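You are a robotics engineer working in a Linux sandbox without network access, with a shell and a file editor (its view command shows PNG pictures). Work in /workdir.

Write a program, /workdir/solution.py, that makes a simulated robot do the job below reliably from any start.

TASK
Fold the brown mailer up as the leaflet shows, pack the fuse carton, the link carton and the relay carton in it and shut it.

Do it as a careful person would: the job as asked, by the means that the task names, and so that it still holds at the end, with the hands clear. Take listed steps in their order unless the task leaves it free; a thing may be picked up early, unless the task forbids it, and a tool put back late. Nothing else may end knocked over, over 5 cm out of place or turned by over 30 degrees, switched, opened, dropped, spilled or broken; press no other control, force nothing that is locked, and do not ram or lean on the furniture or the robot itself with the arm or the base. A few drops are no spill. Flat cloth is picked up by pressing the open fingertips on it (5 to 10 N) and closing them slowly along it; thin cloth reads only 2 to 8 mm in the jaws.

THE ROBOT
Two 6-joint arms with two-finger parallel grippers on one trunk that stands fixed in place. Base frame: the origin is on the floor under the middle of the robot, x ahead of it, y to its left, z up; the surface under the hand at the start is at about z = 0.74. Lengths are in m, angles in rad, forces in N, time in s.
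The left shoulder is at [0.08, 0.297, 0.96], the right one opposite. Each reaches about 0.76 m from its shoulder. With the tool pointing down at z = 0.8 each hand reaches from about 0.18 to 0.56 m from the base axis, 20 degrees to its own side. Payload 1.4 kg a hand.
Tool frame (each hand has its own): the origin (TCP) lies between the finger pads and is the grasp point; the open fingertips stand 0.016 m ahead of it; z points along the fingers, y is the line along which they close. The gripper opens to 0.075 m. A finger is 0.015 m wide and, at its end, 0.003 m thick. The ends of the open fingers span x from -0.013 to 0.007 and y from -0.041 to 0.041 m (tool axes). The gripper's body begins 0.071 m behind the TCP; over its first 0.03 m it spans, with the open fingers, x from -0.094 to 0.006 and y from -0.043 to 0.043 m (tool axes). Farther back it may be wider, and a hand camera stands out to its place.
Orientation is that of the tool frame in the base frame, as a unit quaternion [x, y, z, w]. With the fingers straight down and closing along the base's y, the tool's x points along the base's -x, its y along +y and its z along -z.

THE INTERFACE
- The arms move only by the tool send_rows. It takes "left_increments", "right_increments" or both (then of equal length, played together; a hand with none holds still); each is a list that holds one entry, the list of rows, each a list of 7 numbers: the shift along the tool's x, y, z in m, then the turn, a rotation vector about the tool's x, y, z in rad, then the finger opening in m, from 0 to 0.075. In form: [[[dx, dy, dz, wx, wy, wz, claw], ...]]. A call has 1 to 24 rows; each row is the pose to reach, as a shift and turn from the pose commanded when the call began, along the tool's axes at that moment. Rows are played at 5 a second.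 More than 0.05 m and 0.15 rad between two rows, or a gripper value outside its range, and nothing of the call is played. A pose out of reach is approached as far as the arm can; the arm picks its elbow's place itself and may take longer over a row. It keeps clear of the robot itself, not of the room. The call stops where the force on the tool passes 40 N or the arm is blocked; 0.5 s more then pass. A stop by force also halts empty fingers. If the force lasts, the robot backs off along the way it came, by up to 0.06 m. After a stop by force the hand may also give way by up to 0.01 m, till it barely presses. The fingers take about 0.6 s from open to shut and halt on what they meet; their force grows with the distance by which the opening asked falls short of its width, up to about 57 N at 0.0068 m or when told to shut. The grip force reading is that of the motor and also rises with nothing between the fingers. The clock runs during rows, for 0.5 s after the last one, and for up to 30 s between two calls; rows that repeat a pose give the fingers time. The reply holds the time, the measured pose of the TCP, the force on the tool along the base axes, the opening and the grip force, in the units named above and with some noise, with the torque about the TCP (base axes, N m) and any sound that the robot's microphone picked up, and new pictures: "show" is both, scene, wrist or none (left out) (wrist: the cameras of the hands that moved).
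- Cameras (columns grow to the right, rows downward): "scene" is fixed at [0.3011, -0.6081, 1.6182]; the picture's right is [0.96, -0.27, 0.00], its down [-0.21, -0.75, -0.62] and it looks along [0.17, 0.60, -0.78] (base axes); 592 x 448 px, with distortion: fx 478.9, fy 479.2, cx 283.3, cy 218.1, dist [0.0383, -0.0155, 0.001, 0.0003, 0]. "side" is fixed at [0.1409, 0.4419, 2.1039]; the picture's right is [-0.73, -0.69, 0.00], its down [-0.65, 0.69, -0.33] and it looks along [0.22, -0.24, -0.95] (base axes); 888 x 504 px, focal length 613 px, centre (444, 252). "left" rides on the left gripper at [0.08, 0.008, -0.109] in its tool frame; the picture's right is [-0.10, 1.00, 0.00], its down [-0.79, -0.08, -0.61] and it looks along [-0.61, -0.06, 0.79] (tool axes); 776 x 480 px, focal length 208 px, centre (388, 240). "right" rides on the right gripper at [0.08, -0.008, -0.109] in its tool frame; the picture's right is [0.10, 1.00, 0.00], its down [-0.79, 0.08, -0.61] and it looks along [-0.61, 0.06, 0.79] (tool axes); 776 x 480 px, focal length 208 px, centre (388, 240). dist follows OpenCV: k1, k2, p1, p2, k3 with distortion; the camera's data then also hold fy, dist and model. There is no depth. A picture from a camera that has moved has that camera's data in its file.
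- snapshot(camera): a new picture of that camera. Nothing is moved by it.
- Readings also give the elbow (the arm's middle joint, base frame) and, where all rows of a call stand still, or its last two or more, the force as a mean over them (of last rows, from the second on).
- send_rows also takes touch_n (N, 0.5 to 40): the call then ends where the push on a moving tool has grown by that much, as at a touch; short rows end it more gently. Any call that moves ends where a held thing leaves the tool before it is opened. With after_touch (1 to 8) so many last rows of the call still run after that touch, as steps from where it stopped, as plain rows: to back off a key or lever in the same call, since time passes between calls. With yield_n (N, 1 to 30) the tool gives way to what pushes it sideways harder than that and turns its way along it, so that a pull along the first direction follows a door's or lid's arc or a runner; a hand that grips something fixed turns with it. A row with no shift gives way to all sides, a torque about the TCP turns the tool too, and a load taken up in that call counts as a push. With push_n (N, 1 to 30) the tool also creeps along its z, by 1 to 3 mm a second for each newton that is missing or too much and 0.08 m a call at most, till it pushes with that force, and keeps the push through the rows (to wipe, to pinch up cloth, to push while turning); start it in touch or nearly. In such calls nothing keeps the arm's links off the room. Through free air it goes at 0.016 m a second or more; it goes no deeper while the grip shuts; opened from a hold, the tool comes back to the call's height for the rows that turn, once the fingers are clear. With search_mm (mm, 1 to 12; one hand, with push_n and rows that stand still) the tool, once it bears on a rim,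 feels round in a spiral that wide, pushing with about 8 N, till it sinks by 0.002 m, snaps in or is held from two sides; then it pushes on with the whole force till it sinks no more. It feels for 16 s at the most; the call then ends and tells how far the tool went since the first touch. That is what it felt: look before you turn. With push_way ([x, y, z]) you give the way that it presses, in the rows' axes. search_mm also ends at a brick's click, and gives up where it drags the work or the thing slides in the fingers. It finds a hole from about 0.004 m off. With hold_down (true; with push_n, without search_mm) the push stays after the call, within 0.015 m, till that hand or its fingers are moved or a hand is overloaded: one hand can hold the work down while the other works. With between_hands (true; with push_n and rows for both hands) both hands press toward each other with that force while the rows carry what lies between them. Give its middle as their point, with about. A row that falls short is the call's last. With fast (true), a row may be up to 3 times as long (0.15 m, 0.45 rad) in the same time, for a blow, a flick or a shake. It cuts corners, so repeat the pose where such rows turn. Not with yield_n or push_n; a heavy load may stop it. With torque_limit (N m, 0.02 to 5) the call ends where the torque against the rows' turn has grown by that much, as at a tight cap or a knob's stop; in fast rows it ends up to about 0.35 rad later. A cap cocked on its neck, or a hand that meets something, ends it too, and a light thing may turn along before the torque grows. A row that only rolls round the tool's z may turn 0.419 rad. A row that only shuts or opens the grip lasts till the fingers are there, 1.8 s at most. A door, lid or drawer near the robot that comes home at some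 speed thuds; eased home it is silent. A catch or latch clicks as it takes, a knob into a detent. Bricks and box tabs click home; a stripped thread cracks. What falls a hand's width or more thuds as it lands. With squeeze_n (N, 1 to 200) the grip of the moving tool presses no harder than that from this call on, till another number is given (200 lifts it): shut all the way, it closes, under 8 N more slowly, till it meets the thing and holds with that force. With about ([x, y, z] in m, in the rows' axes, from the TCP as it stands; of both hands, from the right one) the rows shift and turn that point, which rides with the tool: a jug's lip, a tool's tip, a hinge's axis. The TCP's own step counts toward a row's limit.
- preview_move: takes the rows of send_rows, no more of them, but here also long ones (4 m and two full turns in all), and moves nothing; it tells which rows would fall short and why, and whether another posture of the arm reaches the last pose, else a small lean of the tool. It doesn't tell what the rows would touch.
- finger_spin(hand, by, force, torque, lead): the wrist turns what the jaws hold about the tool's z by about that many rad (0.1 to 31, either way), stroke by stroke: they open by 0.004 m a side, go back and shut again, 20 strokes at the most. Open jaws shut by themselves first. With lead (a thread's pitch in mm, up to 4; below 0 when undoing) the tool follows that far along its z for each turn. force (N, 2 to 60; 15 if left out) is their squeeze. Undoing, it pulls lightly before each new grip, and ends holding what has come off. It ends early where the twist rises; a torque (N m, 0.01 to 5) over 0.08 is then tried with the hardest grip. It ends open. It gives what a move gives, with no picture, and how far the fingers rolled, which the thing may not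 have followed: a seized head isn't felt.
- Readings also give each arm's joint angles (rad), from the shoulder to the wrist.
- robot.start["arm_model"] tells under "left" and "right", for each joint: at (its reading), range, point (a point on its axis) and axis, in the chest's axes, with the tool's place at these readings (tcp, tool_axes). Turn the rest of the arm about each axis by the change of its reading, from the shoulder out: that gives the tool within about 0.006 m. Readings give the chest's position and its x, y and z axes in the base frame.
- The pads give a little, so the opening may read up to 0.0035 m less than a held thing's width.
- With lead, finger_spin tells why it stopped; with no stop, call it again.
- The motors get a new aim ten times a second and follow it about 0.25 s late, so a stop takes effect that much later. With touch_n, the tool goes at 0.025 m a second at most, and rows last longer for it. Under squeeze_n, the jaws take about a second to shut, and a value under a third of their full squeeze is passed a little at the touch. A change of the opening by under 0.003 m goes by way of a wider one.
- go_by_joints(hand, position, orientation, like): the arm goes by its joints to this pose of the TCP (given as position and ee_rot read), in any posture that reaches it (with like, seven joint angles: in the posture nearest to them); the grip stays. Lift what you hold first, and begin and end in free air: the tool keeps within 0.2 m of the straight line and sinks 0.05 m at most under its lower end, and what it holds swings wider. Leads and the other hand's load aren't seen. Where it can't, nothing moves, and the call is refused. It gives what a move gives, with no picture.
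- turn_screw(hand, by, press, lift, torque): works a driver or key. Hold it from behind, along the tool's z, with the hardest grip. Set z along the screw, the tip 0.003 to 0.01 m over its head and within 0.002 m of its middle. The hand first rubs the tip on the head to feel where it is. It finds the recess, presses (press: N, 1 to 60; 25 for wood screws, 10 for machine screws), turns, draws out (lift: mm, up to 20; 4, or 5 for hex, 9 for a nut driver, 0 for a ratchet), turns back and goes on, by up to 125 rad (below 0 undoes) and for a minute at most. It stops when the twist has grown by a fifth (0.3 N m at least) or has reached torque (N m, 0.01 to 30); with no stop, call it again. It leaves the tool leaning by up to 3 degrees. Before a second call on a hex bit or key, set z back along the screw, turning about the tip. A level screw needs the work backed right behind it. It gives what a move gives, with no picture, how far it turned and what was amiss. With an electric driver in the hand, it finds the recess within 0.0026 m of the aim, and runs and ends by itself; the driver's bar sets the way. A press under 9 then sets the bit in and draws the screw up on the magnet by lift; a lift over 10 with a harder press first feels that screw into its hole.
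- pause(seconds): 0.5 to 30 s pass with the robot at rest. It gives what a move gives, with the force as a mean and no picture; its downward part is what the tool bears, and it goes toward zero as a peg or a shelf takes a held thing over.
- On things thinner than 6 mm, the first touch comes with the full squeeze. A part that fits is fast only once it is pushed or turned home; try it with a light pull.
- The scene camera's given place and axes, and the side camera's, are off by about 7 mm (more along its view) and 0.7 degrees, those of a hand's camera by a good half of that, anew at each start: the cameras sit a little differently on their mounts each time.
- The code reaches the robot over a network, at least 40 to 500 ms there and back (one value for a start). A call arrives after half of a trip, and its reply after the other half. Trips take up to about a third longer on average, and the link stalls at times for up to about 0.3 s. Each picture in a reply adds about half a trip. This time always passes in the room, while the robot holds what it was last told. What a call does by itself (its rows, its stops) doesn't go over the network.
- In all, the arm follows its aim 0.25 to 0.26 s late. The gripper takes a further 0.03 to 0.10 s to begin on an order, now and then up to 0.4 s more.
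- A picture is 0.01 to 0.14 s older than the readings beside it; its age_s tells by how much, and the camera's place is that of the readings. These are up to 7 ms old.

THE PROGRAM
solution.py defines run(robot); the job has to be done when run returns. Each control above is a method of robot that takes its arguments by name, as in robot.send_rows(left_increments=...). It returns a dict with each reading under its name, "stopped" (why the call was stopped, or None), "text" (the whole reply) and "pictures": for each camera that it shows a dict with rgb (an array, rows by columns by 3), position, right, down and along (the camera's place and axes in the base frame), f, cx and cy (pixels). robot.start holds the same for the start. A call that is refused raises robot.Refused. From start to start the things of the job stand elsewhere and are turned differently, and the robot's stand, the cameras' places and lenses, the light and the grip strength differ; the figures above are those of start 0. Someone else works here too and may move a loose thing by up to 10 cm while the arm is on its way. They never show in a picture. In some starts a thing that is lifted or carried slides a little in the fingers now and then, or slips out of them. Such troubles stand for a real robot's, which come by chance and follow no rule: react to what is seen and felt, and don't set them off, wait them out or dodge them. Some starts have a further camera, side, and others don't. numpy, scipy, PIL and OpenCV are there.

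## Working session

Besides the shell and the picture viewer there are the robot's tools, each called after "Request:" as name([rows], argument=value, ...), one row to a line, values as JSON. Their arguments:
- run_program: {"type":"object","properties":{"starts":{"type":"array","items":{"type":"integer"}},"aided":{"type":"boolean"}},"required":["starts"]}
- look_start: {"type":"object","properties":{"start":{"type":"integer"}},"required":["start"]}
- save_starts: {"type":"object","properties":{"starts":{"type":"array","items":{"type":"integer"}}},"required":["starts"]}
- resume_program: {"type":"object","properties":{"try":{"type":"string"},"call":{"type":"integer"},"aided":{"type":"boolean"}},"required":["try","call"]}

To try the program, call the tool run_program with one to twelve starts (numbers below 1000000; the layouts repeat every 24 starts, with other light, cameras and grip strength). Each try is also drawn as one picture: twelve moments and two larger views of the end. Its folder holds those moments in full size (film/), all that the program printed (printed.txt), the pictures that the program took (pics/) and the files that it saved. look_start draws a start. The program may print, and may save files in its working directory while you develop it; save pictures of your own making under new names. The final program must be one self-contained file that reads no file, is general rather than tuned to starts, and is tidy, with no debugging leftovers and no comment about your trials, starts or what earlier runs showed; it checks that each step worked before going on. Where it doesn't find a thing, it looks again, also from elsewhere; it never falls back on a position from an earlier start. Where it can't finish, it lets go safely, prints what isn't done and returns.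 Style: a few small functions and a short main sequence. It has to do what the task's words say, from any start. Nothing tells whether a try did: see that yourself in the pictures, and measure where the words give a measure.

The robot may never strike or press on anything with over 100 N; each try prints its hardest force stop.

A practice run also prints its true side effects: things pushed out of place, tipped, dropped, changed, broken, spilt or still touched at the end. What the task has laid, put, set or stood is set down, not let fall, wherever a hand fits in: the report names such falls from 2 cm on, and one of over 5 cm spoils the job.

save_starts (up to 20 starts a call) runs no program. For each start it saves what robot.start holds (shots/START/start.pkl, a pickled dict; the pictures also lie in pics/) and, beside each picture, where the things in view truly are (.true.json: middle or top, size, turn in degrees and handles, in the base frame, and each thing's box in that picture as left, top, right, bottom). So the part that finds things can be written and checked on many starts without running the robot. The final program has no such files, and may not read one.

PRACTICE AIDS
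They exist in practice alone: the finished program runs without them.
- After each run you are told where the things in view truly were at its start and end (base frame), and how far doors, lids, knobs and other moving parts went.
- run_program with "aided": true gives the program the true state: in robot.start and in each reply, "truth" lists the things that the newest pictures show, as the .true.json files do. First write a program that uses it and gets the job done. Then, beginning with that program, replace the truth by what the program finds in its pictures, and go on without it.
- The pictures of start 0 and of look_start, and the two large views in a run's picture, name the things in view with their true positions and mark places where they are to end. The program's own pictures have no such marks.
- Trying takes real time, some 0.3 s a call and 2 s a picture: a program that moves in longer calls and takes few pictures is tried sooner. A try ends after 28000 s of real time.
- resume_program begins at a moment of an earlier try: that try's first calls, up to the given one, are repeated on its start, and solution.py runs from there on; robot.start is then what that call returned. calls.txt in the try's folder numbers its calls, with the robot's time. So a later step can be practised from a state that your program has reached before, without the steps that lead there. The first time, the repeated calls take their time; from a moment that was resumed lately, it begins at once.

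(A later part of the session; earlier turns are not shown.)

View /workdir/v/miss.jpg

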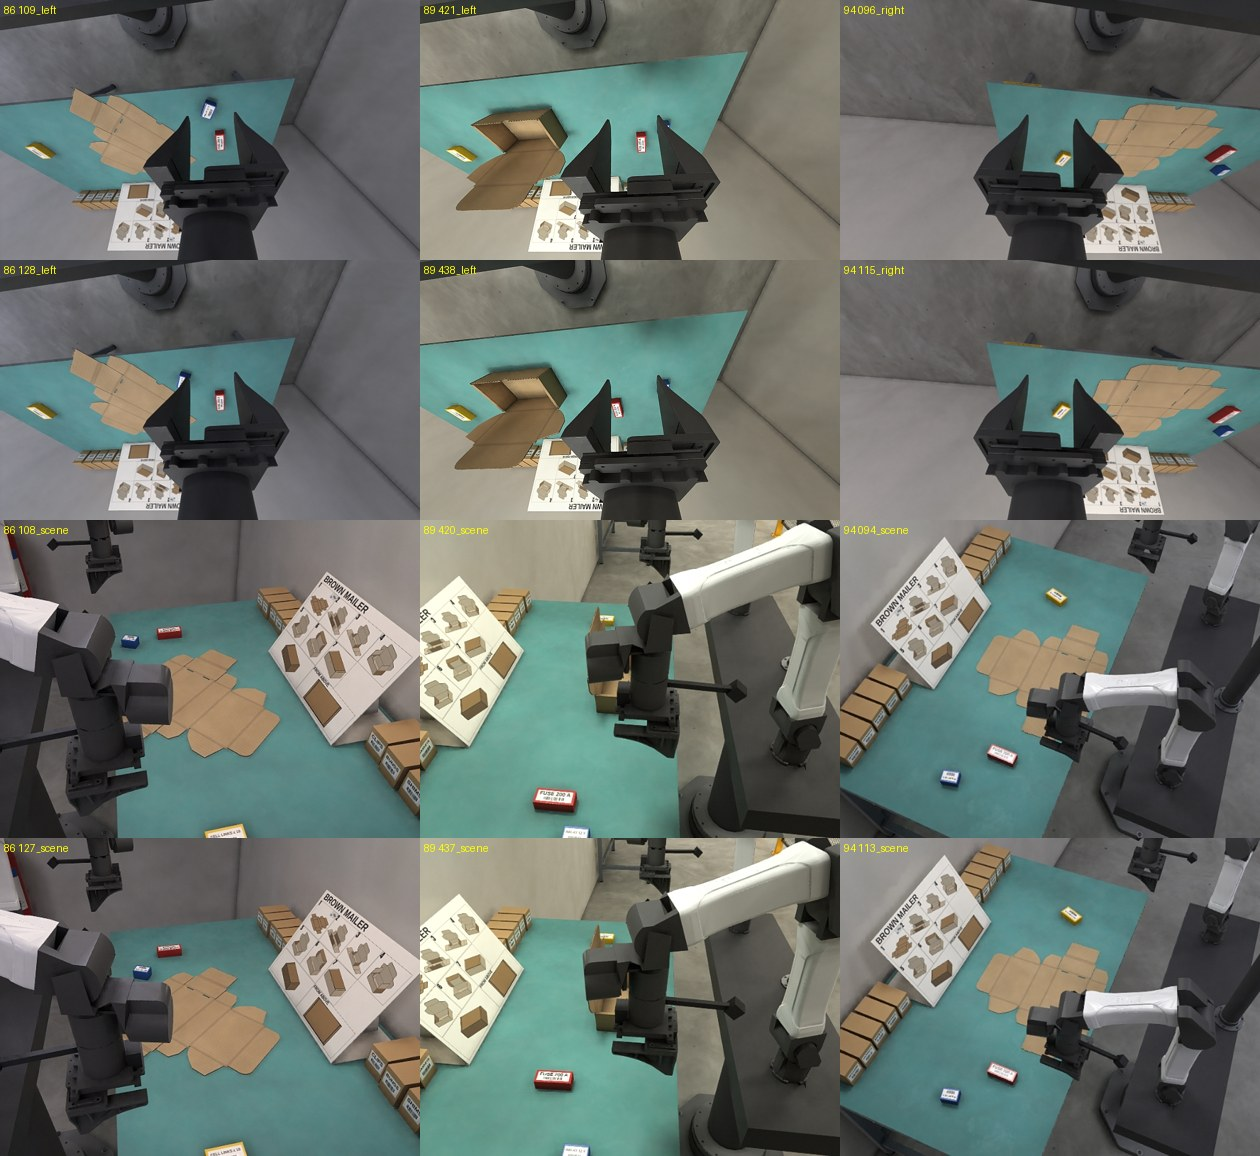

